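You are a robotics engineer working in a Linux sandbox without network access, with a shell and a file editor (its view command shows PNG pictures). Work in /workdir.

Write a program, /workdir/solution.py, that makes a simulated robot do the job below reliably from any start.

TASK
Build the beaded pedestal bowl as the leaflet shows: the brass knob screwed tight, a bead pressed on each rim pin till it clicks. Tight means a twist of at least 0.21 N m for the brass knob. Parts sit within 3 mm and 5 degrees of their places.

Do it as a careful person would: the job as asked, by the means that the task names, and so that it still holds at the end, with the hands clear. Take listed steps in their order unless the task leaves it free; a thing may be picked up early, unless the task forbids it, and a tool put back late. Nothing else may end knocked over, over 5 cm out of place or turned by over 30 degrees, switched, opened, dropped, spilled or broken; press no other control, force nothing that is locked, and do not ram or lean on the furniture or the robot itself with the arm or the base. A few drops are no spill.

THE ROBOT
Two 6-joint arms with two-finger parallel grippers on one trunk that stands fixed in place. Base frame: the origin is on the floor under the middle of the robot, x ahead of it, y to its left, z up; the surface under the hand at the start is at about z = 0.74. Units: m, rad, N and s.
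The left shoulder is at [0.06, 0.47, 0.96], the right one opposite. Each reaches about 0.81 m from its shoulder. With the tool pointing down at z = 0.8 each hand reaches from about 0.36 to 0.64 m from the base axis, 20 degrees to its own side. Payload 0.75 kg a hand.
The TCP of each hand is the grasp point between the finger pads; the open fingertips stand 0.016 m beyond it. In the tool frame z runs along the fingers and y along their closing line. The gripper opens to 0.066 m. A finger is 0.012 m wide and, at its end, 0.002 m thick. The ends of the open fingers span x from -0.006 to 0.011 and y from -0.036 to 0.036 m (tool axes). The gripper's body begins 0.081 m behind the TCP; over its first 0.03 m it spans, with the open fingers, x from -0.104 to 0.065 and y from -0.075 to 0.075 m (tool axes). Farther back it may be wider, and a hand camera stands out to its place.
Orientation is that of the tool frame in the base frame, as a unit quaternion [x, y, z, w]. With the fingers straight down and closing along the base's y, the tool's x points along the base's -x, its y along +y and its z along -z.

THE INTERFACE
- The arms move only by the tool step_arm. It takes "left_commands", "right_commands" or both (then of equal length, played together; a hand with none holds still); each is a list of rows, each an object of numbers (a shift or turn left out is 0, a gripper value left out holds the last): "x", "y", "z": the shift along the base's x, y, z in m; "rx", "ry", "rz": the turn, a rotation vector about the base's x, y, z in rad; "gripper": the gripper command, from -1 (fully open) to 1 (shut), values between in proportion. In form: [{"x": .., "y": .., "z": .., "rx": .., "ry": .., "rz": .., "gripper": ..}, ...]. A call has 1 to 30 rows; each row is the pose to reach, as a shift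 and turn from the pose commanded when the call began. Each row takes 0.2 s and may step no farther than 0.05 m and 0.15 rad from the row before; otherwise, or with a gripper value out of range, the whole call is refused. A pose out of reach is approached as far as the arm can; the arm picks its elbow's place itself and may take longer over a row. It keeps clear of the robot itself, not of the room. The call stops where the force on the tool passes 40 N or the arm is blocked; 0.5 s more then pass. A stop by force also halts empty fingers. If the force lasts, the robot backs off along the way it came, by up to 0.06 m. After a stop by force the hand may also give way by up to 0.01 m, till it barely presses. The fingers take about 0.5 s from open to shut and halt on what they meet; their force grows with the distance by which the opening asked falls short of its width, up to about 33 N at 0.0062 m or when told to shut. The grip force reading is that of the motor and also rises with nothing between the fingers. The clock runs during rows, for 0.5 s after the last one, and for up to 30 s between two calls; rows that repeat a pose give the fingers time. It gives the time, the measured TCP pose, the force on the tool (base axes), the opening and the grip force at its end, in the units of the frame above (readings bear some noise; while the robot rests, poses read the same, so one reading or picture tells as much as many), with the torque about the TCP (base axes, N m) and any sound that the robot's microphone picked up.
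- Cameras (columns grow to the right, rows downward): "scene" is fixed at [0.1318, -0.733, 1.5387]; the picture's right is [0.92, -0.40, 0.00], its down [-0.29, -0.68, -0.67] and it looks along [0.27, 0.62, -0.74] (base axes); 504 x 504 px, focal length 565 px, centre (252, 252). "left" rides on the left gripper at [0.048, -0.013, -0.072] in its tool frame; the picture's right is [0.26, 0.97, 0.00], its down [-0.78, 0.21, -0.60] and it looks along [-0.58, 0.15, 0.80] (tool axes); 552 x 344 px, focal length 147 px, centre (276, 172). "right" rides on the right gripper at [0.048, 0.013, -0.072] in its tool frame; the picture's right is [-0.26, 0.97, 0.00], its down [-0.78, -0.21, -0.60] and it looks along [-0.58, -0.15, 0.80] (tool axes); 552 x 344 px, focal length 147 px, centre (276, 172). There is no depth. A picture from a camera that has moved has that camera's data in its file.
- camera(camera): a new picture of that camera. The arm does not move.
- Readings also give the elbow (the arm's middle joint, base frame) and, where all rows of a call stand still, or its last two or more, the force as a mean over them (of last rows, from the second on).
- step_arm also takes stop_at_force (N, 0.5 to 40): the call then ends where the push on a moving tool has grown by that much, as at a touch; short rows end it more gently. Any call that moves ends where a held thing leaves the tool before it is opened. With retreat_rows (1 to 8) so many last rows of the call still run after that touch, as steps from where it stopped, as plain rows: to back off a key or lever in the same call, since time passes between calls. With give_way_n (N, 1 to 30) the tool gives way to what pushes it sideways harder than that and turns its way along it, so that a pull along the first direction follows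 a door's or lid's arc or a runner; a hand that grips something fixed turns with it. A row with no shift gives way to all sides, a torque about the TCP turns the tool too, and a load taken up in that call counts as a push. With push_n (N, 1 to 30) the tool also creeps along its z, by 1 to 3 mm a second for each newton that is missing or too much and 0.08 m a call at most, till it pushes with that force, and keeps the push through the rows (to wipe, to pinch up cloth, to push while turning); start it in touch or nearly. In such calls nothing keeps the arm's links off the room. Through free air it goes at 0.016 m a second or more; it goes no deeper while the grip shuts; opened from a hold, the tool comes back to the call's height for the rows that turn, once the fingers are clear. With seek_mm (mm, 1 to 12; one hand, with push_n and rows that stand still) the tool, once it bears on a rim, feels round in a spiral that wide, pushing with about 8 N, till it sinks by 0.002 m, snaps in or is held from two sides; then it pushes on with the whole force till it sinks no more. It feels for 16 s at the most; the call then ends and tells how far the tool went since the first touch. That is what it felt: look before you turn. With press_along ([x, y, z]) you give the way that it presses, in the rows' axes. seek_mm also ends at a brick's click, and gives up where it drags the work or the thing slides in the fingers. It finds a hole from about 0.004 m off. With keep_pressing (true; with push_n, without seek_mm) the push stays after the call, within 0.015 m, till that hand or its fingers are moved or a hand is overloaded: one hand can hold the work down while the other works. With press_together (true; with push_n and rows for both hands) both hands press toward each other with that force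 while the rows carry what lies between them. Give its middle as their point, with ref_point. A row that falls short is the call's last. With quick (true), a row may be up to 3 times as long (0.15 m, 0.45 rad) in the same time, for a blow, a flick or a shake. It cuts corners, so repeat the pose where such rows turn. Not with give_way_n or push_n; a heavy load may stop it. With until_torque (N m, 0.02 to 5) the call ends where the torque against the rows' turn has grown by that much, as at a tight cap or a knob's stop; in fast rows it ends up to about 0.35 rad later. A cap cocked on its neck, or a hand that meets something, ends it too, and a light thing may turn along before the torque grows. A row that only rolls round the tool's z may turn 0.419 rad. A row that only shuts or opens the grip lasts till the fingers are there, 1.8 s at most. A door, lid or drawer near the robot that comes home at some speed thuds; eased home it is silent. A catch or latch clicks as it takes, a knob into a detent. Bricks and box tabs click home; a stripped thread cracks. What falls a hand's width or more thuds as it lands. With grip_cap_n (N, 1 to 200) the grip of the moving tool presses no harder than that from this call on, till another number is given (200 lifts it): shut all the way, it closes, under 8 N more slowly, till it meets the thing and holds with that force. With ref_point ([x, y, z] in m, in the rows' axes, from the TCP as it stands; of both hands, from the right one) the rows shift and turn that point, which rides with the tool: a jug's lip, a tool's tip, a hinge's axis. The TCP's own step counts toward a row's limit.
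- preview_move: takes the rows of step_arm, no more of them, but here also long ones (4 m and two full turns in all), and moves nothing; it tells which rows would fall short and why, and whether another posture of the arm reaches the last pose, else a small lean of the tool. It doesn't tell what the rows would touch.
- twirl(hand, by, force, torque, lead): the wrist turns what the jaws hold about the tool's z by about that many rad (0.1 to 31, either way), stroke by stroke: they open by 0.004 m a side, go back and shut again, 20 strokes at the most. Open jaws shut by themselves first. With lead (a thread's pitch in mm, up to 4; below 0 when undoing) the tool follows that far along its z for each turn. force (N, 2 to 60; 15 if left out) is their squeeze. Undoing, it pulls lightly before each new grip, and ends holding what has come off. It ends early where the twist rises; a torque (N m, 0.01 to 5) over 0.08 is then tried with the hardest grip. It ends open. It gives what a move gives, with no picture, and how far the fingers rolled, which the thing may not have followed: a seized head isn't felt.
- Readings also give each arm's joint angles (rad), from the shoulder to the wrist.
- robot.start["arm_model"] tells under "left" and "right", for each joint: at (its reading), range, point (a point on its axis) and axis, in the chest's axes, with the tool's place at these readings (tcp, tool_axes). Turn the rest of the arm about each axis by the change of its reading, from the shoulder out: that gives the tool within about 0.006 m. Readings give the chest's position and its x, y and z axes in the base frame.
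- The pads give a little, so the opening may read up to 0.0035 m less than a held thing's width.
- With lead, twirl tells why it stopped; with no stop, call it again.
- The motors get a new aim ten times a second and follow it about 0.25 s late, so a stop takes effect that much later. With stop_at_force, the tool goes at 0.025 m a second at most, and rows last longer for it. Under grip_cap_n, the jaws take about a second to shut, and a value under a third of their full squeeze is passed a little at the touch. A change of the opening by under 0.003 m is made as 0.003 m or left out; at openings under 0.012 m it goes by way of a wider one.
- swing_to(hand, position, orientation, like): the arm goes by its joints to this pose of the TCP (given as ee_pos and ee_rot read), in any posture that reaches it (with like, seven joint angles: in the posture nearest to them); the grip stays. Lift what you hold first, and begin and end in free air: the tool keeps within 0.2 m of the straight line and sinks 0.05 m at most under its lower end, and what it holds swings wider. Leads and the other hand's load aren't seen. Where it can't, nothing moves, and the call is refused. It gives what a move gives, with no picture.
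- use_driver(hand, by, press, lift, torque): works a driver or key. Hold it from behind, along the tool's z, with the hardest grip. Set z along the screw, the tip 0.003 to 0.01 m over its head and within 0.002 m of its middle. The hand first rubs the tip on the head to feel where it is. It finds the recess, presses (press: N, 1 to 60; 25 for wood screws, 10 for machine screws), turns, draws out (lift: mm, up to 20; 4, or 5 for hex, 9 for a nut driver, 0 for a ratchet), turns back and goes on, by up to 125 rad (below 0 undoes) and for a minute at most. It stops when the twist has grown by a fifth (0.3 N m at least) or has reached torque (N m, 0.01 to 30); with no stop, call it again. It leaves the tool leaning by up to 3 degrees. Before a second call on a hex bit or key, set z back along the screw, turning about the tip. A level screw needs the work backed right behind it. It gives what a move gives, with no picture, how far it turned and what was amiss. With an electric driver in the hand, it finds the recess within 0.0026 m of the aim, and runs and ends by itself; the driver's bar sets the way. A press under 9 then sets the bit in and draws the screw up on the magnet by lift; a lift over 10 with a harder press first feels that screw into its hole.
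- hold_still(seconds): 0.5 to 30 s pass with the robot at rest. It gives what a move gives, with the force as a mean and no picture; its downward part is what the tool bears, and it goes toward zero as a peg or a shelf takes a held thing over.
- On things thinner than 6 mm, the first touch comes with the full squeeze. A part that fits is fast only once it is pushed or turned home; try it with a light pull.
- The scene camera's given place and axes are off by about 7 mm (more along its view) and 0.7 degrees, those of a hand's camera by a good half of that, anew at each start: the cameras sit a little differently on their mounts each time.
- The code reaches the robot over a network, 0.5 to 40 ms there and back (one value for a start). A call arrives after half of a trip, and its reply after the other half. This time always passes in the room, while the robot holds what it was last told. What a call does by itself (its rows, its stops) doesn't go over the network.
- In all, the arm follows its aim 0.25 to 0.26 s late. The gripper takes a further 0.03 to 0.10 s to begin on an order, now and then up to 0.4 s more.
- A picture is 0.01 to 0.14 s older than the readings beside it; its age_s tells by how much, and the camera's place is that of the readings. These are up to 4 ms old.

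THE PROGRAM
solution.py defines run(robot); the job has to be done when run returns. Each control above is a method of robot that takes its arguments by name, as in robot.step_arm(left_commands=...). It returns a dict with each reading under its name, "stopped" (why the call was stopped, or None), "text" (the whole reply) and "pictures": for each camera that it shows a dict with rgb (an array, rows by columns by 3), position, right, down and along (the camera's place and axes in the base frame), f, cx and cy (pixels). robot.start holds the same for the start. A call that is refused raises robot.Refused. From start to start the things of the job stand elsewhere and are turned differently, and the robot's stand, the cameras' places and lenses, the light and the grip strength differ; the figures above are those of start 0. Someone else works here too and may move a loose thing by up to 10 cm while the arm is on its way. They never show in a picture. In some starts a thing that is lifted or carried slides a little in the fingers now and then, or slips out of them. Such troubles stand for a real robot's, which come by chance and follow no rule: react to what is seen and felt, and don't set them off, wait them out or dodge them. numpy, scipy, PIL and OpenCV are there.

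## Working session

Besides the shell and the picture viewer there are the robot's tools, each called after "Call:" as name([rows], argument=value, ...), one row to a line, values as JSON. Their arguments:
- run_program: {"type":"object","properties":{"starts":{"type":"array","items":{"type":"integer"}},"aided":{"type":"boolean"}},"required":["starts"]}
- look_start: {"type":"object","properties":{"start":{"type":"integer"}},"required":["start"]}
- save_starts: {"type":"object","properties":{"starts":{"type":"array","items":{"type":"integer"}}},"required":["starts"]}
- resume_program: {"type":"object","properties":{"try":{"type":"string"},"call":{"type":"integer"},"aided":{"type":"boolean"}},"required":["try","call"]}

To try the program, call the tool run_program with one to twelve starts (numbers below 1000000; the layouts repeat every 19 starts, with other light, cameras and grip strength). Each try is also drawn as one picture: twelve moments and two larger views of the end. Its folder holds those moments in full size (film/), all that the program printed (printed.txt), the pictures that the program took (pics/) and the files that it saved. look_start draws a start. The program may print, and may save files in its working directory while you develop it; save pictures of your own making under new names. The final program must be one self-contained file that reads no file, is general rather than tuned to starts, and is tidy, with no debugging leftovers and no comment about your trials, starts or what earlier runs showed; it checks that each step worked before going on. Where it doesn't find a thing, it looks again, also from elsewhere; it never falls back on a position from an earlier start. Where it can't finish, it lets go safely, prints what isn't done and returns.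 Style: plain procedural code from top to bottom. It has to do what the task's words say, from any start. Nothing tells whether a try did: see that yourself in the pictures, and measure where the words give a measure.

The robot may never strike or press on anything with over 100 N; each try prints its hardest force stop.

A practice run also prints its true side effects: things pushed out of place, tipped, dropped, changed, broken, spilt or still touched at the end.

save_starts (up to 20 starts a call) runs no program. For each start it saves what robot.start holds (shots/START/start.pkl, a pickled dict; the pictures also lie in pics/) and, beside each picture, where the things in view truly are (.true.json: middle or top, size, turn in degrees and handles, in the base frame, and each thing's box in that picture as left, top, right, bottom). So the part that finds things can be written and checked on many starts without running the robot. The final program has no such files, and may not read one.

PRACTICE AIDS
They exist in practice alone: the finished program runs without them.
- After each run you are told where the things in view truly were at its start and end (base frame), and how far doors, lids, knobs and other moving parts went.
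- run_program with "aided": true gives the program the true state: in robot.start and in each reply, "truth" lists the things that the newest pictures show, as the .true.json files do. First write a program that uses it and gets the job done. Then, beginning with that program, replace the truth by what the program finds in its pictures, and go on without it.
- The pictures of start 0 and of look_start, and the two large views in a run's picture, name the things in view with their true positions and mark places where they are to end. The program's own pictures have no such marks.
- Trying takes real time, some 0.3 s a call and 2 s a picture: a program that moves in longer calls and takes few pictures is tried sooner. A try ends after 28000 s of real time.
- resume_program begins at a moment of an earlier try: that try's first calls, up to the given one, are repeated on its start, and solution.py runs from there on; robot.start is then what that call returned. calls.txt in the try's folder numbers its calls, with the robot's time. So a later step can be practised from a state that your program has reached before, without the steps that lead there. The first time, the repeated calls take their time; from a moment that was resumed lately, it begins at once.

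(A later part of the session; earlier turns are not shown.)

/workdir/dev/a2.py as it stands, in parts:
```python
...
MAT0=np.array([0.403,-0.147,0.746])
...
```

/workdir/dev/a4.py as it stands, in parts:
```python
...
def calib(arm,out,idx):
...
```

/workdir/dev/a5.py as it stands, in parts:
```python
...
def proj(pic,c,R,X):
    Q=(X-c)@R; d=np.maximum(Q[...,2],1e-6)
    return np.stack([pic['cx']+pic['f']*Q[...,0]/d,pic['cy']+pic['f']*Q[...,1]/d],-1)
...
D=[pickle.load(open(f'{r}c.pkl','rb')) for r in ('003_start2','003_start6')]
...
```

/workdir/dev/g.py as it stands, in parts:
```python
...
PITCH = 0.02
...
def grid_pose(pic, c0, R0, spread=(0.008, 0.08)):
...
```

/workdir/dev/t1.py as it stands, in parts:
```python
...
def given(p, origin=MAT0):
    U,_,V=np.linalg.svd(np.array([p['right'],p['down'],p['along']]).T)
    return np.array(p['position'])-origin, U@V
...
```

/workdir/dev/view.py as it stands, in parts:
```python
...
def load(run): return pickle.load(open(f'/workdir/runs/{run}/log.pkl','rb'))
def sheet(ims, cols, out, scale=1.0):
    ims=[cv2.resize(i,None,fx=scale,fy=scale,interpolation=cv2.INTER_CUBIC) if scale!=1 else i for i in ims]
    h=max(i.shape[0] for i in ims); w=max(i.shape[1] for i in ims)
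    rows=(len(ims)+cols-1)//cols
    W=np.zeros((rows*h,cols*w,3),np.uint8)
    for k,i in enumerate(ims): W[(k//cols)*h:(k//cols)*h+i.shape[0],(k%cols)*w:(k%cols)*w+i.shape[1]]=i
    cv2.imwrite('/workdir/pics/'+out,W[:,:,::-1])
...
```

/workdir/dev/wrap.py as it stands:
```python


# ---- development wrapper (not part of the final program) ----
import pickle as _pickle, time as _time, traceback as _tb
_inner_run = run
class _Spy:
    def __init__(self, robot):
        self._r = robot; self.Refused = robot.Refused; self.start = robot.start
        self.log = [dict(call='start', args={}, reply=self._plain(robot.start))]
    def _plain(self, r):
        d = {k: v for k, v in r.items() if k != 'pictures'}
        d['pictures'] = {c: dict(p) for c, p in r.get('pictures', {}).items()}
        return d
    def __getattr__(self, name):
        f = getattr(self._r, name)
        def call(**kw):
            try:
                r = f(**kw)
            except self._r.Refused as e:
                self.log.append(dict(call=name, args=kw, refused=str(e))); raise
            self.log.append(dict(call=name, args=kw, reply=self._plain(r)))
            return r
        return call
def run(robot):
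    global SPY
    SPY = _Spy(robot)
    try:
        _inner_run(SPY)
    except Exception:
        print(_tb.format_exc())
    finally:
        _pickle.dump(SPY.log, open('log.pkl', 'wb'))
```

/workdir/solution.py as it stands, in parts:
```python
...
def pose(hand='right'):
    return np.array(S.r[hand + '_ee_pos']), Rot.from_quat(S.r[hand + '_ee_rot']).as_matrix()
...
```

View /workdir/pics/a.png

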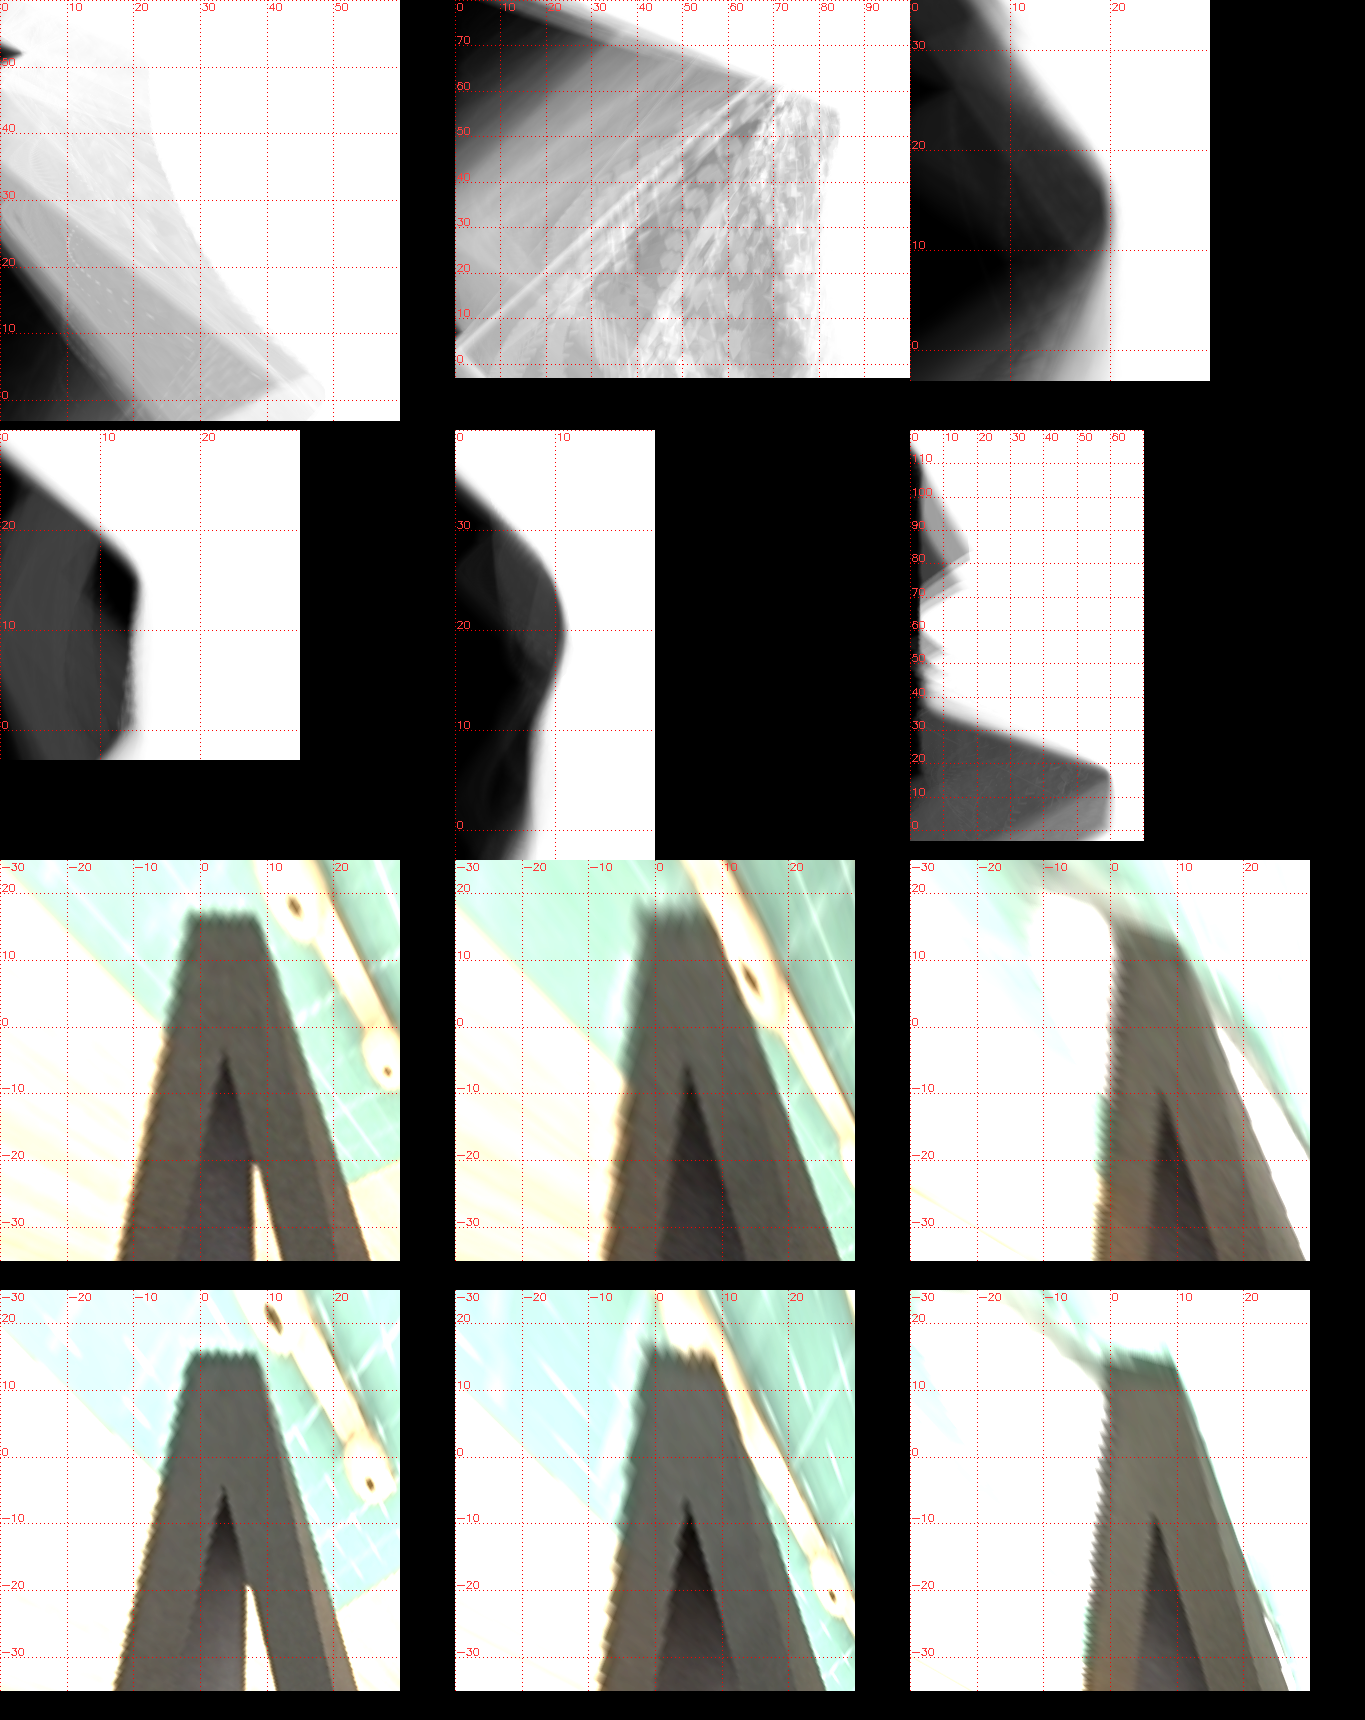

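```bash
cd /workdir
cd dev; cat > a6.py <<'EOF'
from a5 import *
import json
def ring(xy,r,z): a=np.linspace(0,2*np.pi,73); return np.stack([xy[0]+r*np.cos(a),xy[1]+r*np.sin(a),np.full_like(a,z)],-1)
def show(pic,c,R,xy,rings,size=520,pins=None,gain=1.0,flip=True):
    uv=np.concatenate([proj(pic,c,R,ring(xy,r,z)) for r,z in rings]); lo,hi=uv.min(0),uv.max(0); mid=(lo+hi)/2; s=size/((hi-lo).max()*1.15)
    M=np.array([[s,0,size/2-s*(mid[0]-.5)-.5],[0,s,size/2-s*(mid[1]-.5)-.5]])
    im=cv2.warpAffine(pic['rgb'],M,(size,size),flags=cv2.INTER_CUBIC); im=(255*(im/255.)**(1/gain)).astype(np.uint8)
    for r,z in rings:
        for u in (proj(pic,c,R,ring(xy,r,z))[::2]-mid)*s+size/2: cv2.circle(im,tuple(int(v) for v in u),1,(255,0,0),-1)
    if pins is not None:
        for u in (proj(pic,c,R,pins)-mid)*s+size/2: cv2.circle(im,tuple(int(v) for v in u),1,(0,0,255),-1)
    return im[::-1,::-1].copy() if flip else im
if __name__=='__main__':
    xy=(.05,.255); rings=[(.085,.056),(.072,.056),(.004,.006),(.03,0.0),(0.03,0.006)]
    a=np.arange(12)*np.pi/6; pins=np.array([[xy[0]+.079*np.cos(t),xy[1]+.079*np.sin(t),z] for t in a for z in (.056,.071)])
    ims=[show(o['pic'],o['c'],o['R'],xy,rings,pins=pins,gain=1.6) for o in [D[1][1][i] for i in (20,21,18,15)]]
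    for i in (12,6):
        p=pickle.load(open(f'../shots/{i}/start.pkl','rb'))['pictures']['scene']; c0,R0=given(p,MAT0); c,R=grid_pose(p,c0,R0)[:2]; c[:2]-=PITCH*np.round((c-c0)[:2]/PITCH)
        ims.append(show(p,c,R,xy,rings,pins=pins,gain=1.8,flip=False))
    sheet(ims,3,'a.png')
EOF
python3 a6.py
```

```text
(no output)
```

View /workdir/pics/a.png

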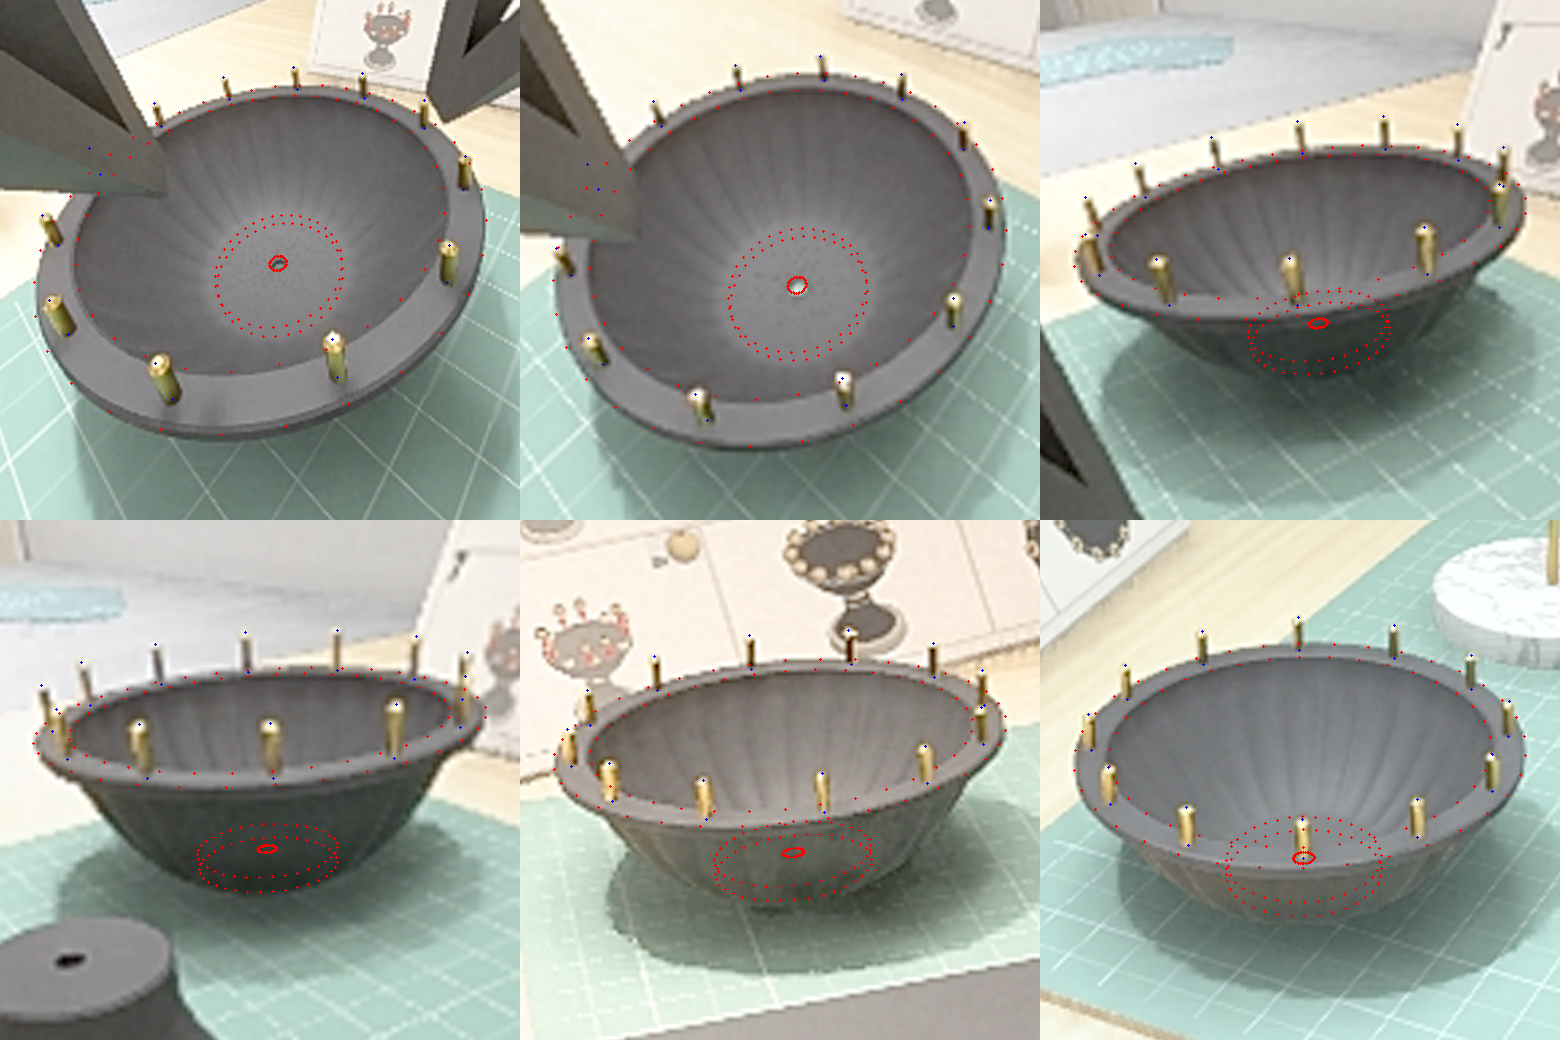

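```bash
cd /workdir
cat > dev/p1_core.py <<'EOF'
"""Build the beaded pedestal bowl with the right arm.

All places are in the frame of the cutting mat (origin in the middle of its top). The mat's 20 mm grid gives the
true pose of the hand camera in every picture; the arm's joint offsets are fitted to these poses as they come in.
"""
from types import SimpleNamespace

import cv2
import numpy as np
from scipy.spatial.transform import Rotation

PITCH = 0.02
MAT_HALF = np.array([0.16, 0.36])
JOINTS = [0, 1, 3, 4, 5, 6]
PLAY = np.array([0.0025, 0.0125, 0.0095, 0.001, 0.0045, 0.0015])   # lag of each joint behind its aim from friction
STIFFNESS = np.array([85.0, 85.0, 85.0, 10.0, 10.0, 10.0])
OPENING = 0.066
UP = np.array([0.0, 0.0, 1.0])

S = SimpleNamespace()


class Trouble(Exception):
    """A step that cannot be finished."""


# ---------------------------------------------------------------- geometry

def turn(w):
    return cv2.Rodrigues(np.asarray(w, float))[0]


def turn_of(R):
    return Rotation.from_matrix(R).as_rotvec()


def nearest_rotation(M):
    U, _, V = np.linalg.svd(M)
    return U @ V


def gap(p, R, p0, R0):
    return np.r_[p - p0, turn_of(R @ R0.T)]


def length(v):
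    return float(np.linalg.norm(v))


def at_height(p, z):
    return np.array([p[0], p[1], z])


def attitude(yaw, pitch=0.0, roll=0.0):
    """Tool axes: fingers down, leaning by pitch toward the heading yaw, the camera on the near side."""
    return turn([0, 0, yaw]) @ turn([0, -pitch, 0]) @ turn([roll, 0, 0]) @ np.diag([-1.0, 1.0, -1.0])


def heading(p):
    """Direction from the shoulder to a place."""
    shoulder = S.theta[:3] + turn(S.theta[3:6]) @ (S.arm.point[1] - S.origin)
    return float(np.arctan2(p[1] - shoulder[1], p[0] - shoulder[0]))


# ---------------------------------------------------------------- the mat's grid

def rays(pic, uv):
    uv = np.asarray(uv, float)
    return np.concatenate([(uv - [pic['cx'], pic['cy']]) / pic['f'], np.ones(uv.shape[:-1] + (1,))], -1)


def green_mask(rgb):
    soft = cv2.GaussianBlur(rgb.astype(np.float32), (0, 0), 1.5)
    r, g, b = soft[..., 0], soft[..., 1], soft[..., 2]
    return (g - r > 0.05 * g) & (g > 50) & (g > 0.92 * b)


def grid_points(pic):
    """Rays through the middles of thin bright lines on the mat, and the lines' normals in the picture."""
    green = cv2.erode(green_mask(pic['rgb']).astype(np.uint8), np.ones((5, 5), np.uint8)) > 0
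    g = cv2.GaussianBlur(np.log(pic['rgb'].astype(np.float32) @ np.float32([1, 0.5, 0.5]) + 20), (0, 0), 1.0)
    gx, gy = cv2.Sobel(g, -1, 1, 0, ksize=1) / 2, cv2.Sobel(g, -1, 0, 1, ksize=1) / 2
    xx, yy, xy = cv2.Sobel(g, -1, 2, 0, ksize=1), cv2.Sobel(g, -1, 0, 2, ksize=1), cv2.Sobel(g, -1, 1, 1, ksize=3) / 4
    angle = 0.5 * np.arctan2(-2 * cv2.GaussianBlur(xy, (0, 0), 1.2), cv2.GaussianBlur(yy - xx, (0, 0), 1.2))
    nx, ny = np.cos(angle), np.sin(angle)
    across = xx * nx * nx + 2 * xy * nx * ny + yy * ny * ny
    t = -(gx * nx + gy * ny) / np.minimum(across, -1e-6)
    ok = green & (across < -0.007) & (np.maximum(abs(t * nx), abs(t * ny)) <= 0.52)
    ok &= abs(xx + yy - across) < -0.5 * across
    v, u = np.nonzero(ok)
    return rays(pic, np.c_[u + 0.5 + (t * nx)[ok], v + 0.5 + (t * ny)[ok]]), np.c_[nx[ok], ny[ok]]


def grid_terms(ray, normal, f, c, R):
    """Where line points meet the mat, which way their line runs, and how that changes with the camera's pose."""
    d = ray @ R.T
    down = np.maximum(-d[:, 2], 1e-3)
    a, b, h = d[:, 0] / down, d[:, 1] / down, c[2]
    gx = (R[0, :2] + a[:, None] * R[2, :2]) * (h / down / f)[:, None]
    gy = (R[1, :2] + b[:, None] * R[2, :2]) * (h / down / f)[:, None]
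    sx, sy = np.hypot(*gx.T), np.hypot(*gy.T)
    ax, ay = abs((gx * normal).sum(1)) / sx, abs((gy * normal).sum(1)) / sy
    on_y = ay > ax
    one, zero = np.ones_like(a), np.zeros_like(a)
    J = np.where(on_y[:, None], np.c_[zero, one, b, h * (1 + b * b), -h * a * b, h * a],
                 np.c_[one, zero, a, h * a * b, -h * (1 + a * a), -h * b])
    per_pixel = np.where(on_y, sy, sx)
    usable = (np.maximum(ax, ay) > 0.95) & (per_pixel < 0.0045) & (down > 0.15)
    return c[:2] + h * np.c_[a, b], on_y, J, np.hypot(0.25 * per_pixel, 0.0003), usable


def grid_fit(ray, normal, f, c0, R0, seed, spread):
    """Fit the camera's pose to the grid, from a patch round the seed outward."""
    c, R = c0.copy(), R0.copy()
    hit, on_y, J, sigma, usable = grid_terms(ray, normal, f, c, R)
    far = np.hypot(*(hit - hit[seed]).T)
    for k in (0, 1):
        near = usable & (far < 0.03) & (on_y == k)
        c[k] -= np.angle(np.exp(2j * np.pi * hit[near, k] / PITCH).sum()) * PITCH / (2 * np.pi)
    prior = 1 / np.array([0.02, 0.02, spread[0], spread[1], spread[1], spread[1]]) ** 2
    for reach, soft in ((0.03, 8), (0.03, 4), (0.045, 4), (0.065, 4), (0.1, 4), (0.15, 4), (0.25, 4), (1, 4), (1, 3), (1, 3), (1, 3)):
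        hit, on_y, J, sigma, usable = grid_terms(ray, normal, f, c, R)
        value = np.where(on_y, hit[:, 1], hit[:, 0])
        miss = value - PITCH * np.round(value / PITCH)
        w = (usable & (far < reach)) / (1 + (miss / (soft * sigma)) ** 2) ** 2 / sigma ** 2 / 10
        H = (J * w[:, None]).T @ J + np.diag(prior)
        step = -np.linalg.solve(H, J.T @ (w * miss) + prior * gap(c, R, c0, R0))
        c, R = c + step[:3], turn(step[3:]) @ R
    return SimpleNamespace(c=c, R=R, H=H, good=int((usable & (abs(miss) < 2.5 * sigma)).sum()), all=int(usable.sum()))


def grid_pose(pic, c0, R0, spread):
    """The camera's pose over the mat, up to whole cells of the grid; None where too little of it shows."""
    ray, normal = grid_points(pic)
    hit, on_y, _, _, usable = grid_terms(ray, normal, pic['f'], c0, R0)
    index = np.nonzero(usable)[0]
    if len(index) < 150:
        return None
    seeds = index[np.linspace(0, len(index) - 1, 60).astype(int)]
    near = (np.linalg.norm(hit[seeds, None] - hit[None], axis=2) < 0.03) & usable
    merit = np.minimum((near & on_y).sum(1), (near & ~on_y).sum(1))
    best = None
    for seed in seeds[np.argsort(-merit)][[0, 4, 8, 14, 20, 28]]:
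        fit = grid_fit(ray, normal, pic['f'], c0, R0, seed, spread)
        if best is None or fit.good > best.good:
            best = fit
        if best.good > 0.85 * best.all:
            break
    return best if best.good > 0.65 * best.all else None


def cell_votes(pic, c, R, shifts):
    """How well the mat's outline fits the green area, for shifts of the camera by whole cells."""
    green = green_mask(pic['rgb'])[2::4, 2::4]
    soft = cv2.GaussianBlur(pic['rgb'].astype(np.float32), (0, 0), 1.5)[2::4, 2::4]
    wood = (soft[..., 0] > 0.99 * soft[..., 1]) & (soft[..., 0] > 1.05 * soft[..., 2]) & (soft[..., 0] > 90)
    v, u = np.mgrid[2:pic['rgb'].shape[0]:4, 2:pic['rgb'].shape[1]:4]
    d = rays(pic, np.stack([u, v], -1) + 0.5) @ R.T
    ok = d[..., 2] < -0.2 * np.linalg.norm(d, axis=-1)
    hit = c[:2] + c[2] * d[ok][:, :2] / -d[ok][:, 2:]
    inside = abs(hit[None] + PITCH * shifts[:, None, None]) < MAT_HALF
    return (inside[..., 0] * (green[ok] * 1.0 - wood[ok])) @ inside[..., 1].T


# ---------------------------------------------------------------- the arm's model

def read_arm_model(start):
    model, chest = start['arm_model']['right'], np.array(start['chest position'])
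    axis = np.array(model['axis'])[JOINTS]
    return SimpleNamespace(at=np.array(model['at'])[JOINTS], point=np.array(model['point'])[JOINTS] + chest,
                           axis=axis / np.linalg.norm(axis, axis=1)[:, None], tcp=np.array(model['tcp']) + chest,
                           R=nearest_rotation(np.array(model['tool_axes']).T))


def read_pose(reply, hand='right'):
    return np.array(reply[hand + '_ee_pos']), Rotation.from_quat(reply[hand + '_ee_rot']).as_matrix()


def nominal_tool(q):
    """Pose and Jacobian of the tool in the base frame, as the robot reckons them."""
    R, t, points, axes = np.eye(3), np.zeros(3), [], []
    for p, a, dq in zip(S.arm.point, S.arm.axis, q - S.arm.at):
        points.append(R @ p + t)
        axes.append(R @ a)
        Rj = turn(a * dq)
        t, R = R @ (p - Rj @ p) + t, R @ Rj
    tcp, axes = R @ S.arm.tcp + t, np.array(axes)
    return tcp, R @ S.arm.R, np.r_[np.cross(axes, tcp - np.array(points)).T, axes.T]


def fitted_tool(q):
    """The same in the mat's frame. S.theta: the mat's pose, the joints' offsets, the camera's seat."""
    p, R, J = nominal_tool(q + S.theta[6:12])
    B = turn(S.theta[3:6])
    return B @ (p - S.origin) + S.theta[:3], B @ R, np.r_[B @ J[:3], B @ J[3:]]


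def true_tool(q):
    """The fitted pose with the bend that the last picture showed."""
    p, R, J = fitted_tool(q)
    return p + S.bend[:3], turn(S.bend[3:]) @ R, J


def camera_on(p, R):
    return p + R @ (S.seat[0] + S.theta[12:15]), R @ turn(S.theta[15:18]) @ S.seat[1]


def joints_for(model, p, R, q):
    for _ in range(25):
        p0, R0, J = model(q)
        miss = gap(p, R, p0, R0)
        if length(miss) < 2e-5:
            break
        q = q + np.clip(np.linalg.solve(J.T @ J + 1e-6 * np.eye(6), J.T @ miss), -0.2, 0.2)
    return q


def calibrate():
    """Fit S.theta to the camera poses seen with an unloaded hand."""
    prior = 1 / np.r_[0.04, 0.04, 0.002, 0.002, 0.002, 0.08, [0.06] * 6, [0.004] * 3, [0.008] * 3] ** 2
    for _ in range(3):
        H, g = np.diag(prior), -prior * S.theta
        for q, fix, weight in S.fixes:
            p, R, J = fitted_tool(q)
            c, Rc = camera_on(p, R)
            A = np.zeros((6, 18))
            A[:, :6] = np.eye(6)
            A[:3, 3:6] = np.cross(np.eye(3), c - S.theta[:3]).T
            A[:, 6:12] = J
            A[:3, 6:12] += np.cross(J[3:].T, c - p).T
            A[:3, 12:15] = A[3:, 15:18] = R
            miss = gap(fix.c, fix.R, c, Rc)
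            W = weight / (1 + miss @ weight @ miss / 30)
            H, g = H + A.T @ W @ A, g + A.T @ W @ miss
        S.theta = S.theta + np.linalg.solve(H, g)


def look(learn=False):
    """A picture from the right hand with the camera's true pose (c, R); it also corrects the tool's pose."""
    pic = S.robot.camera(camera='right')['pictures']['right']
    p, R, _ = fitted_tool(S.q)
    c0, R0 = camera_on(*true_tool(S.q)[:2])
    fix = grid_pose(pic, c0, R0, (0.008, 0.08) if len(S.fixes) < 6 else (0.003, 0.02))
    if fix is not None:
        fix.c[:2] -= PITCH * np.round((fix.c - c0)[:2] / PITCH)
        if learn:
            slack = np.diag(np.array([0.0003] * 3 + [0.001] * 3) ** 2)
            S.fixes.append((S.q, fix, np.linalg.inv(np.linalg.inv(fix.H) + slack)))
            calibrate()
            p, R, _ = fitted_tool(S.q)
        c, Rc = camera_on(p, R)
        trust = np.diag(1 / np.array([0.001] * 3 + [0.003] * 3) ** 2) * (0.1 if S.loaded else 1.0)
        off = np.linalg.solve(fix.H + trust, fix.H @ gap(fix.c, fix.R, c, Rc))
        S.bend = np.r_[off[:3] + np.cross(off[3:], p - c), off[3:]]
    S.p, S.R, _ = true_tool(S.q)
    view = SimpleNamespace(rgb=pic['rgb'], f=pic['f'], cx=pic['cx'], cy=pic['cy'], fix=fix, tool=(S.p, S.R))
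    view.c, view.R = camera_on(S.p, S.R)
    return view


# ---------------------------------------------------------------- moving

def note(reply):
    """Take in the readings of a call; the pose reading is finer than that of the joints."""
    S.reply, S.width = reply, reply['right_gripper_width']
    q = np.array(reply['right_joint angles'])[JOINTS]
    p, R, J = nominal_tool(q)
    w = np.array([1e4] * 3 + [1.2e3] * 3)
    S.q = q + np.linalg.lstsq(np.r_[J * w[:, None], 3e3 * np.eye(6)], np.r_[gap(*read_pose(reply), p, R) * w, np.zeros(6)], rcond=None)[0]
    S.p, S.R, _ = true_tool(S.q)


def as_row(shift, gripper=None):
    row = dict(zip(('x', 'y', 'z', 'rx', 'ry', 'rz'), map(float, shift)))
    if gripper is not None:
        row['gripper'] = float(gripper)
    return row


def play(aims, gripper=None, **options):
    """Send joint aims as rows of the tool's pose."""
    p0, R0, _ = nominal_tool(S.aim)
    steps, last = [], S.aim
    for aim in aims:
        step = gap(*nominal_tool(aim)[:2], *nominal_tool(last)[:2])
        parts = int(max(length(step[:3]) / 0.045, length(step[3:]) / 0.135)) + 1
        steps += [last + (aim - last) * (i + 1) / parts for i in range(parts)]
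        last = aim
    for first in range(0, len(steps), 30):
        rows = [as_row(gap(*nominal_tool(aim)[:2], p0, R0), gripper) for aim in steps[first:first + 30]]
        note(S.robot.step_arm(right_commands=rows, **options))
        S.aim = steps[first:first + 30][-1]
        p0, R0, _ = nominal_tool(S.aim)
        if S.reply['stopped']:
            S.aim = S.q + S.sag
            break


def move(*poses, step=0.03, gripper=None, free=True, **options):
    """Go through the poses in straight lines, each joint's aim led by its friction and sag."""
    path, (p0, R0), q = [S.q], (S.p, S.R), S.q
    for p, R in poses:
        way = gap(p, R, p0, R0)
        n = int(max(length(way[:3]) / step, length(way[3:]) / (4 * step))) + 1
        for i in range(1, n + 1):
            q = joints_for(true_tool, p0 + way[:3] * i / n, turn(way[3:] * i / n) @ R0, q)
            path.append(q)
        p0, R0 = p, R
    lead, aims = S.aim - S.q - S.sag, []
    for before, after in zip(path, path[1:]):
        lead = np.where(abs(after - before) > 0.0005, PLAY * np.sign(after - before), lead)
        aims.append(after + S.sag + lead)
    q0 = S.q
    play(aims, gripper, **options)
    if free and not S.reply['stopped']:
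        moved = abs(S.q - q0)
        S.sag = S.sag + np.clip(moved / 0.03, 0.35, 0.9) * (path[-1] - S.q) * (abs(path[-1] - q0) > 0.0005)


def settle(p, R, within=0.0006, tries=5):
    """Close in on a pose that is near."""
    for _ in range(tries):
        miss = gap(p, R, S.p, S.R)
        if length(miss[:2]) < within and abs(miss[2]) < 2 * within and length(miss[3:]) < 0.015:
            return
        move((p, R))


def set_jaws(width, **options):
    """Open or shut to a width; 0 grips."""
    note(S.robot.step_arm(right_commands=[as_row(np.zeros(6), np.clip(1 - 2 * width / OPENING, -1, 1))], **options))


def begin(robot):
    S.robot, S.arm = robot, read_arm_model(robot.start)
    S.origin, S.theta, S.bend, S.sag = np.array([0.4, -0.15, 0.745]), np.zeros(18), np.zeros(6), np.zeros(6)
    S.fixes, S.loaded = [], False
    pic = robot.start['pictures']['right']
    p, R = read_pose(robot.start)
    S.seat = R.T @ (pic['position'] - p), nearest_rotation(R.T @ np.array([pic['right'], pic['down'], pic['along']]).T)
    note(robot.start)
    S.aim = S.q


def park_left_arm():
    p, _ = read_pose(S.reply, 'left')
    way = np.array([0.33, 0.45, 1.03]) - p
    n = int(length(way) / 0.04) + 1
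    note(S.robot.step_arm(left_commands=[as_row(np.r_[way * i / n, 0, 0, 0]) for i in range(1, n + 1)]))


def find_mat():
    """Find which cell of the grid the camera is over, by the mat's outline."""
    shifts = np.arange(-6, 7)
    for x, y, z, yaw, pitch in ((-0.02, -0.2, 0.25, 0.2, -0.2), (0.0, -0.1, 0.27, 0.6, -0.2), (-0.04, -0.28, 0.22, 0.0, -0.1)):
        move((np.array([x, y, z]), attitude(yaw, pitch)))
        pic = S.robot.camera(camera='right')['pictures']['right']
        c0, R0 = camera_on(S.p, S.R)
        fix = grid_pose(pic, c0, R0, (0.008, 0.08))
        if fix is None:
            continue
        votes = cell_votes(pic, fix.c, fix.R, shifts)
        i, j = np.unravel_index(votes.argmax(), votes.shape)
        if votes[i, j] - np.sort(votes.ravel())[-2] >= 10:
            fix.c[:2] += PITCH * shifts[[i, j]]
            S.fixes.append((S.q, fix, np.diag(1 / np.array([0.001] * 3 + [0.003] * 3) ** 2)))
            calibrate()
            S.p, S.R, _ = true_tool(S.q)
            return
    raise Trouble('the mat was not found')


def survey():
    """Look over the mat from many sides; this also calibrates the arm."""
    views = []
    for x, y, z, yaw, pitch, roll in ((0.0, -0.22, 0.16, -30, -10, 0), (0.02, -0.22, 0.13, 60, 0, 0), (-0.04, -0.2, 0.12, 20, 22, 0),
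                                      (-0.05, -0.1, 0.15, 110, -5, 0), (-0.05, -0.05, 0.16, 40, -20, 0), (-0.06, 0.05, 0.16, 0, 0, 20),
                                      (-0.04, 0.12, 0.17, 60, 10, -15), (0.0, 0.17, 0.18, 55, 20, 0), (0.06, 0.03, 0.2, 100, 0, 0),
                                      (0.08, 0.0, 0.19, -20, 0, 0), (0.02, -0.03, 0.18, 40, 10, 0)):
        move((np.array([x, y, z]), attitude(*np.radians([yaw, pitch, roll]))))
        views.append(look(learn=True))
    return views
EOF
cat > dev/e3.py <<'EOF'


def say(tag, p=None, R=None):
    r = S.reply
    print(tag, 'p', np.round(S.p * 1000, 1), '' if p is None else 'miss ' + str(np.round(gap(S.p, S.R, p, R) * 1000, 1)), 'w %.1f' % (S.width * 1000), 'F', r['right_force'], 'bend', np.round(S.bend * 1000, 1), r['stopped'] or '', [l for l in r['text'].split('\n') if 'sound' in l or 'hear' in l or 'click' in l], '#%d' % (len(SPY.log) - 1))

def carry(xy, z_grip, width, z_place, z_clear):
    p = at_height(xy, z_grip); R = attitude(heading(p))
    move((at_height(S.p, max(S.p[2], 0.17)), S.R), (at_height(p, 0.17), R), (p + 0.04 * UP, R), gripper=1 - 2 * width / OPENING); say('over', p + 0.04 * UP, R)
    look(True); move((p, R), step=0.012); say('down', p, R); look(); settle(p, R); say('settled', p, R)
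    set_jaws(0); say('grip'); look()
    S.loaded = True
    t = np.array([0.05, 0.0, z_clear]); Rt = attitude(heading(t))
    move((at_height(p, z_clear + 0.015), R), step=0.02); look(); say('lift')
    move((t + 0.015 * UP, Rt), step=0.02); look(); say('hover', t + 0.015 * UP, Rt)
    move((t, Rt), step=0.006); look(); say('near', t, Rt)
    settle(t, Rt, 0.0004); look(); say('settled', t, Rt)
    for z in (z_clear - 0.008, z_clear - 0.016):
        if z > z_place:
            move((at_height(t, z), Rt), step=0.003, free=False); look(); say('in', at_height(t, z), Rt)
    move((at_height(t, z_place - 0.004), Rt), step=0.008, free=False); look(); say('seat', at_height(t, z_place), Rt)
    set_jaws(width); S.loaded = False; say('open'); look()
    move((at_height(t, 0.17), Rt)); look()

def run(robot):
    np.set_printoptions(suppress=True, linewidth=200)
    begin(robot); park_left_arm(); find_mat(); survey()
    print('theta', np.round(S.theta * 1000, 1), len(S.fixes))
    carry([-0.085, 0.125], 0.056, 0.064, 0.056 + 0.018, 0.056 + 0.114)
    carry([-0.1, 0.03], 0.021, 0.058, 0.021 + 0.070, 0.021 + 0.114)
    robot.camera(camera='scene')
    # dish
    centre = np.array([0.05, 0.255, 0.0]); a = np.radians(45.0); u = np.array([np.cos(a), np.sin(a), 0])
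    R = attitude(a - np.pi / 2, 0, np.radians(42))
    print(R.round(2))
    rim = centre - 0.0785 * u + 0.055 * UP
    p = rim + R[:, 2] * 0.012
    move((at_height(S.p, 0.2), S.R), (at_height(p - 0.06 * R[:, 2], 0.2), R), (p - 0.06 * R[:, 2], R), gripper=1 - 2 * 0.03 / OPENING); look(True); say('pre')
    settle(p - 0.06 * R[:, 2], R)
    move((p, R), step=0.01); look(); say('in', p, R); settle(p, R); robot.camera(camera='scene')
    set_jaws(0); say('grip'); look(); robot.camera(camera='scene')
    S.loaded = True
    move((p + 0.03 * UP, R), step=0.008); look(); say('lift'); robot.camera(camera='scene')
    move((p + 0.13 * UP, R), step=0.015); look(); say('lift'); robot.camera(camera='scene')
    move((p + 0.01 * UP, R), step=0.015); move((p, R), step=0.005, free=False); say('down'); set_jaws(0.03); move((p - 0.06 * R[:, 2], R), step=0.01)
EOF
cat dev/p1_core.py dev/e3.py dev/wrap.py > solution.py
```

```text
(no output)
```

Call:
run_program(starts=[6])

```text
start 6: the program ran to its end; ended at 105 s after 113 calls; force stops 1, the hardest at 51 N; side effects: none; picture: runs/004_start6/film.png
truly, at the start (base frame, m): marble plinth middle [0.453, -0.147, 0.801], turned -90.0 degrees; flared foot middle [0.318, -0.022, 0.772], turned -90.0 degrees; wooden collar middle [0.303, -0.117, 0.759], turned -90.0 degrees; fluted dish middle [0.453, 0.108, 0.781], turned -90.0 degrees; brass knob middle [0.303, -0.197, 0.756], turned -90.0 degrees; rim bead middle [0.313, -0.287, 0.766], turned -90.0 degrees; rim bead middle [0.313, -0.339, 0.766], turned -90.0 degrees; rim bead middle [0.313, -0.391, 0.766], turned -90.0 degrees; rim bead middle [0.313, -0.443, 0.766], turned -90.0 degrees; rim bead middle [0.383, -0.287, 0.766], turned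 -90.0 degrees; rim bead middle [0.383, -0.339, 0.766], turned -90.0 degrees; rim bead middle [0.383, -0.391, 0.766], turned -90.0 degrees; rim bead middle [0.383, -0.443, 0.766], turned -90.0 degrees; rim bead middle [0.453, -0.287, 0.766], turned -90.0 degrees; rim bead middle [0.453, -0.339, 0.766], turned -90.0 degrees; rim bead middle [0.453, -0.391, 0.766], turned -90.0 degrees
truly, at the end (base frame, m): marble plinth middle [0.453, -0.147, 0.801], turned -90.0 degrees; flared foot middle [0.454, -0.147, 0.79], turned -110.0 degrees; wooden collar middle [0.453, -0.147, 0.829], turned -106.0 degrees; fluted dish middle [0.456, 0.114, 0.781], turned -88.0 degrees; brass knob middle [0.303, -0.197, 0.756], turned -90.0 degrees; rim bead middle [0.313, -0.287, 0.766], turned -90.0 degrees; rim bead middle [0.313, -0.339, 0.766], turned -90.0 degrees; rim bead middle [0.313, -0.391, 0.766], turned -90.0 degrees; rim bead middle [0.313, -0.443, 0.766], turned -90.0 degrees; rim bead middle [0.383, -0.287, 0.766], turned -90.0 degrees; rim bead middle [0.383, -0.339, 0.766], turned -90.0 degrees; rim bead middle [0.383, -0.391, 0.766], turned -90.0 degrees; rim bead middle [0.383, -0.443, 0.766], turned -90.0 degrees; rim bead middle [0.453, -0.339, 0.766], turned -90.0 degrees; rim bead middle [0.453, -0.391, 0.766], turned -90.0 degrees; bowl project board middle [0.403, -0.147, 0.751], turned -90.0 degrees
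d [ 0.   0.2 -0.  -0.4  1.2 -0.2] stopped in row 11 (right hand): the force on the tool passed its limit at 51 N (the readings are from after the stop); the commanded pose is now the measured one [] #53
open p [51.4  1.1 95.4]  w 64.3 F [-0.8, -1.2, -1.8] bend [ 0.   0.2 -0.  -0.4  1.2 -0.2]  [] #54
over p [-102.4   28.8   63.8] miss [-2.4 -1.2  2.8  4.6 -2.4  2.1] w 58.4 F [1.1, 0.8, 2.8] bend [ 0.3  0.1 -0.2  0.5  0.  -1. ]  [] #58
down p [-98.8  30.3  21.9] miss [ 1.2  0.3  0.9  3.1 -3.1 -3.1] w 58.4 F [-3.1, -5.4, 1.4] bend [ 0.  -0.1 -0.1  0.2 -1.3 -0.4]  [] #60
settled p [-98.9  30.   21.4] miss [ 1.1 -0.   0.4  2.8  4.9  1.6] w 58.4 F [-0.2, 0.8, -3.5] bend [ 0.1 -0.5 -0.   0.5 -2.2 -0.4]  [] #66
grip p [-96.9  31.7  22.6]  w 37.8 F [0.6, 0.8, -0.2] bend [ 0.1 -0.5 -0.   0.5 -2.2 -0.4]  [] #67
lift p [-99.1  30.7 149.9]  w 37.8 F [-1.0, -1.0, -4.5] bend [-0.1 -0.3 -0.1  1.8 -1.5  1.3]  [] #70
hover p [ 50.4  -0.4 147. ] miss [ 0.4 -0.4 -3.  -9.   3.9 -6.8] w 37.8 F [-6.6, -6.6, -1.5] bend [-0.3 -0.1  0.  -0.5  0.  -0.1]  [] #72
near p [ 50.1  -0.3 134.8] miss [ 0.1 -0.3 -0.2 -1.7 -2.7 -6.3] w 37.8 F [0.9, 0.9, 1.3] bend [-0.   0.1  0.5  0.5 -0.  -0.9]  [] #74
settled p [ 50.2  -0.3 134.6] miss [ 0.2 -0.3 -0.4 -1.6 -2.3 -6.3] w 37.8 F [0.9, 0.9, 1.3] bend [ 0.1  0.1  0.2  0.6  0.3 -0.9]  [] #75
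in p [ 51.    0.6 127.9] miss [ 1.   0.6  0.9  4.6 -3.3  3.2] w 37.8 F [2.5, 1.2, 3.6] bend [0.2 0.1 0.1 0.4 0.7 0.1]  [] #77
in p [ 51.1   0.6 120.2] miss [ 1.1  0.6  1.2  3.9 -2.3 -4.3] w 37.8 F [1.2, 1.9, 2.9] bend [ 0.1 -0.   0.1  0.3  1.3 -0.5]  [] #79
seat p [51.2  0.9 91.7] miss [ 1.2  0.9  0.7  6.9 -8.7  1.7] w 37.8 F [1.1, 1.4, 9.9] bend [-0.1 -0.   0.  -0.6  1.9 -0.4]  [] #81
open p [50.8  1.  91.7]  w 57.8 F [-3.5, -1.9, 0.1] bend [-0.1 -0.   0.  -0.6  1.9 -0.4]  [] #82
[[-0.71  0.53  0.47]
 [ 0.71  0.53  0.47]
 [ 0.    0.67 -0.74]]
pre p [-33.7 176.7  91.8]  w 29.8 F [0.0, 1.7, 2.5] bend [ 0.1 -0.2  0.1 -0.1  0.2 -0.3]  [] #88
in p [  1.  202.8  45.6] miss [ 0.8 -2.4 -0.5  1.7 -3.1  1.6] w 29.8 F [-3.8, -7.6, 2.8] bend [-0.1 -0.5  0.2  1.4 -1.1  1.7]  [] #94
grip p [  0.3 204.3  45.1]  w 6.7 F [3.4, 6.2, -0.4] bend [-0.1 -0.5  0.2  1.4 -1.1  1.7]  [] #101
lift p [  0.7 204.1  69.1]  w 6.7 F [0.7, 2.0, -6.3] bend [ 0.2 -0.3  0.1  3.  -1.5  0.3]  [] #105
lift p [  2.6 204.  174.6]  w 6.7 F [0.7, 0.8, -6.2] bend [-0.1 -0.5 -0.1  2.9 -0.3  0.8]  [] #108
down p [ -0.  205.8  48.1]  w 6.7 F [-2.3, -6.3, 1.3] bend [-0.1 -0.5 -0.1  2.9 -0.3  0.8]  [] #111
```

```bash
cd /workdir
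head -14 runs/004_start6/printed.txt | cut -c1-220; cd dev; cat > lv.py <<'EOF'
import sys; from view import *
def pics(run,cam=None,lo=0,hi=10**9):
    L=load(run); return [(i,p) for i,e in enumerate(L) if e['call']=='camera' and lo<=i<=hi for c,p in e['reply']['pictures'].items() if cam in (None,c)]
def lab(i,im):
    im=im.copy(); cv2.putText(im,str(i),(4,16),0,0.6,(255,0,0),2); return im
if __name__=='__main__':
    run=sys.argv[1]; want=[int(a) for a in sys.argv[2].split(',')]; P=pics(run)
    sel=[min(P,key=lambda x:abs(x[0]-w)) for w in want]
    g=float(sys.argv[4]) if len(sys.argv)>4 else 1.3
    def prep(p):
        im=p['rgb']
        if im.shape[0]==504: im=cv2.resize(im[80:394],(552,344))
        return (255*(im/255.)**(1/g)).astype(np.uint8)
    sheet([lab(i,prep(p)) for i,p in sel],int(sys.argv[3]) if len(sys.argv)>3 else 3,'a.png')
EOF
python3 lv.py 004_start6 36,46,66,75,89,94,102,103,106,104,107,109
```

```text
theta [ -0.1  -3.7   0.8   0.2  -5.3  -0.7  -4.3   7.   -0.6  16.1   5.8 -11.7  -3.9   1.8   2.1  -1.3   4.1  -0.8] 12
over p [-88.7 123.9  94.3] miss [-3.7 -1.1 -1.7  3.1  7.5  7. ] w 65.9 F [0.4, 1.8, 2.3] bend [ 0.4  0.2  0.2  0.1  0.4 -1. ]  [] #26
down p [-86.1 125.6  56. ] miss [-1.1  0.6  0.   1.1  7.3  3.6] w 65.9 F [1.3, 2.2, 2.7] bend [ 0.3 -0.1  0.4 -1.   0.3 -1.1]  [] #28
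settled p [-85.4 125.3  55.6] miss [-0.4  0.3 -0.4 -3.   3.6 -0.1] w 65.9 F [-0.3, -1.0, -3.9] bend [-0.  -0.3 -0.  -0.2 -2.2 -1.1]  [] #33
grip p [-85.3 125.8  56.8]  w 45.0 F [1.6, 2.7, -0.6] bend [-0.  -0.3 -0.  -0.2 -2.2 -1.1]  [] #34
lift p [-84.4 127.1 183.8]  w 45.0 F [0.7, 0.4, -5.4] bend [ 0.8  1.  -0.4 -5.2  2.5 -1.3]  [] #37
hover p [ 51.   -2.9 188.2] miss [ 1.  -2.9  3.2  6.1 -5.7 -4.8] w 45.0 F [-7.2, -6.5, -2.2] bend [ 0.2  0.3  0.1 -0.   0.5 -0.7]  [] #39
near p [ 48.5   2.  169.5] miss [-1.5  2.  -0.5  4.6 -3.1  3.4] w 45.0 F [1.5, 1.3, 2.4] bend [ 0.3 -0.1  0.   0.3  0.4 -1.4]  [] #41
settled p [ 49.5   0.1 171.4] miss [-0.5  0.1  1.4 -1.1  3.1 -0.4] w 45.0 F [-1.2, -1.3, -4.5] bend [ 0.1  0.2 -0.1  0.6 -0.1 -0.8]  [] #47
in p [ 50.1  -0.2 162.2] miss [ 0.1 -0.2  0.2 -0.9 -2.2  0.3] w 45.0 F [2.0, 1.4, 2.2] bend [-0.1  0.   0.1  0.9 -0.  -1.2]  [] #49
in p [ 51.    0.5 153.9] miss [ 1.   0.5 -0.1 -1.  -2.   0.3] w 45.0 F [1.2, 1.5, 2.1] bend [ 0.   0.   0.2  1.2 -0.4 -1.1]  [] #51
seat p [52.4  2.  95.3] miss [  2.4   2.   21.3  12.8 -21.   -0. ] w 45.4 F [1.8, 1.1, -2.2] bend [ 0.   0.2 -0.  -0.4  1.2 -0.2] stopped in row 11 (right hand): the force on the tool passed its limit at 51 N (the readin
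open p [51.4  1.1 95.4]  w 64.3 F [-0.8, -1.2, -1.8] bend [ 0.   0.2 -0.  -0.4  1.2 -0.2]  [] #54
over p [-102.4   28.8   63.8] miss [-2.4 -1.2  2.8  4.6 -2.4  2.1] w 58.4 F [1.1, 0.8, 2.8] bend [ 0.3  0.1 -0.2  0.5  0.  -1. ]  [] #58
```

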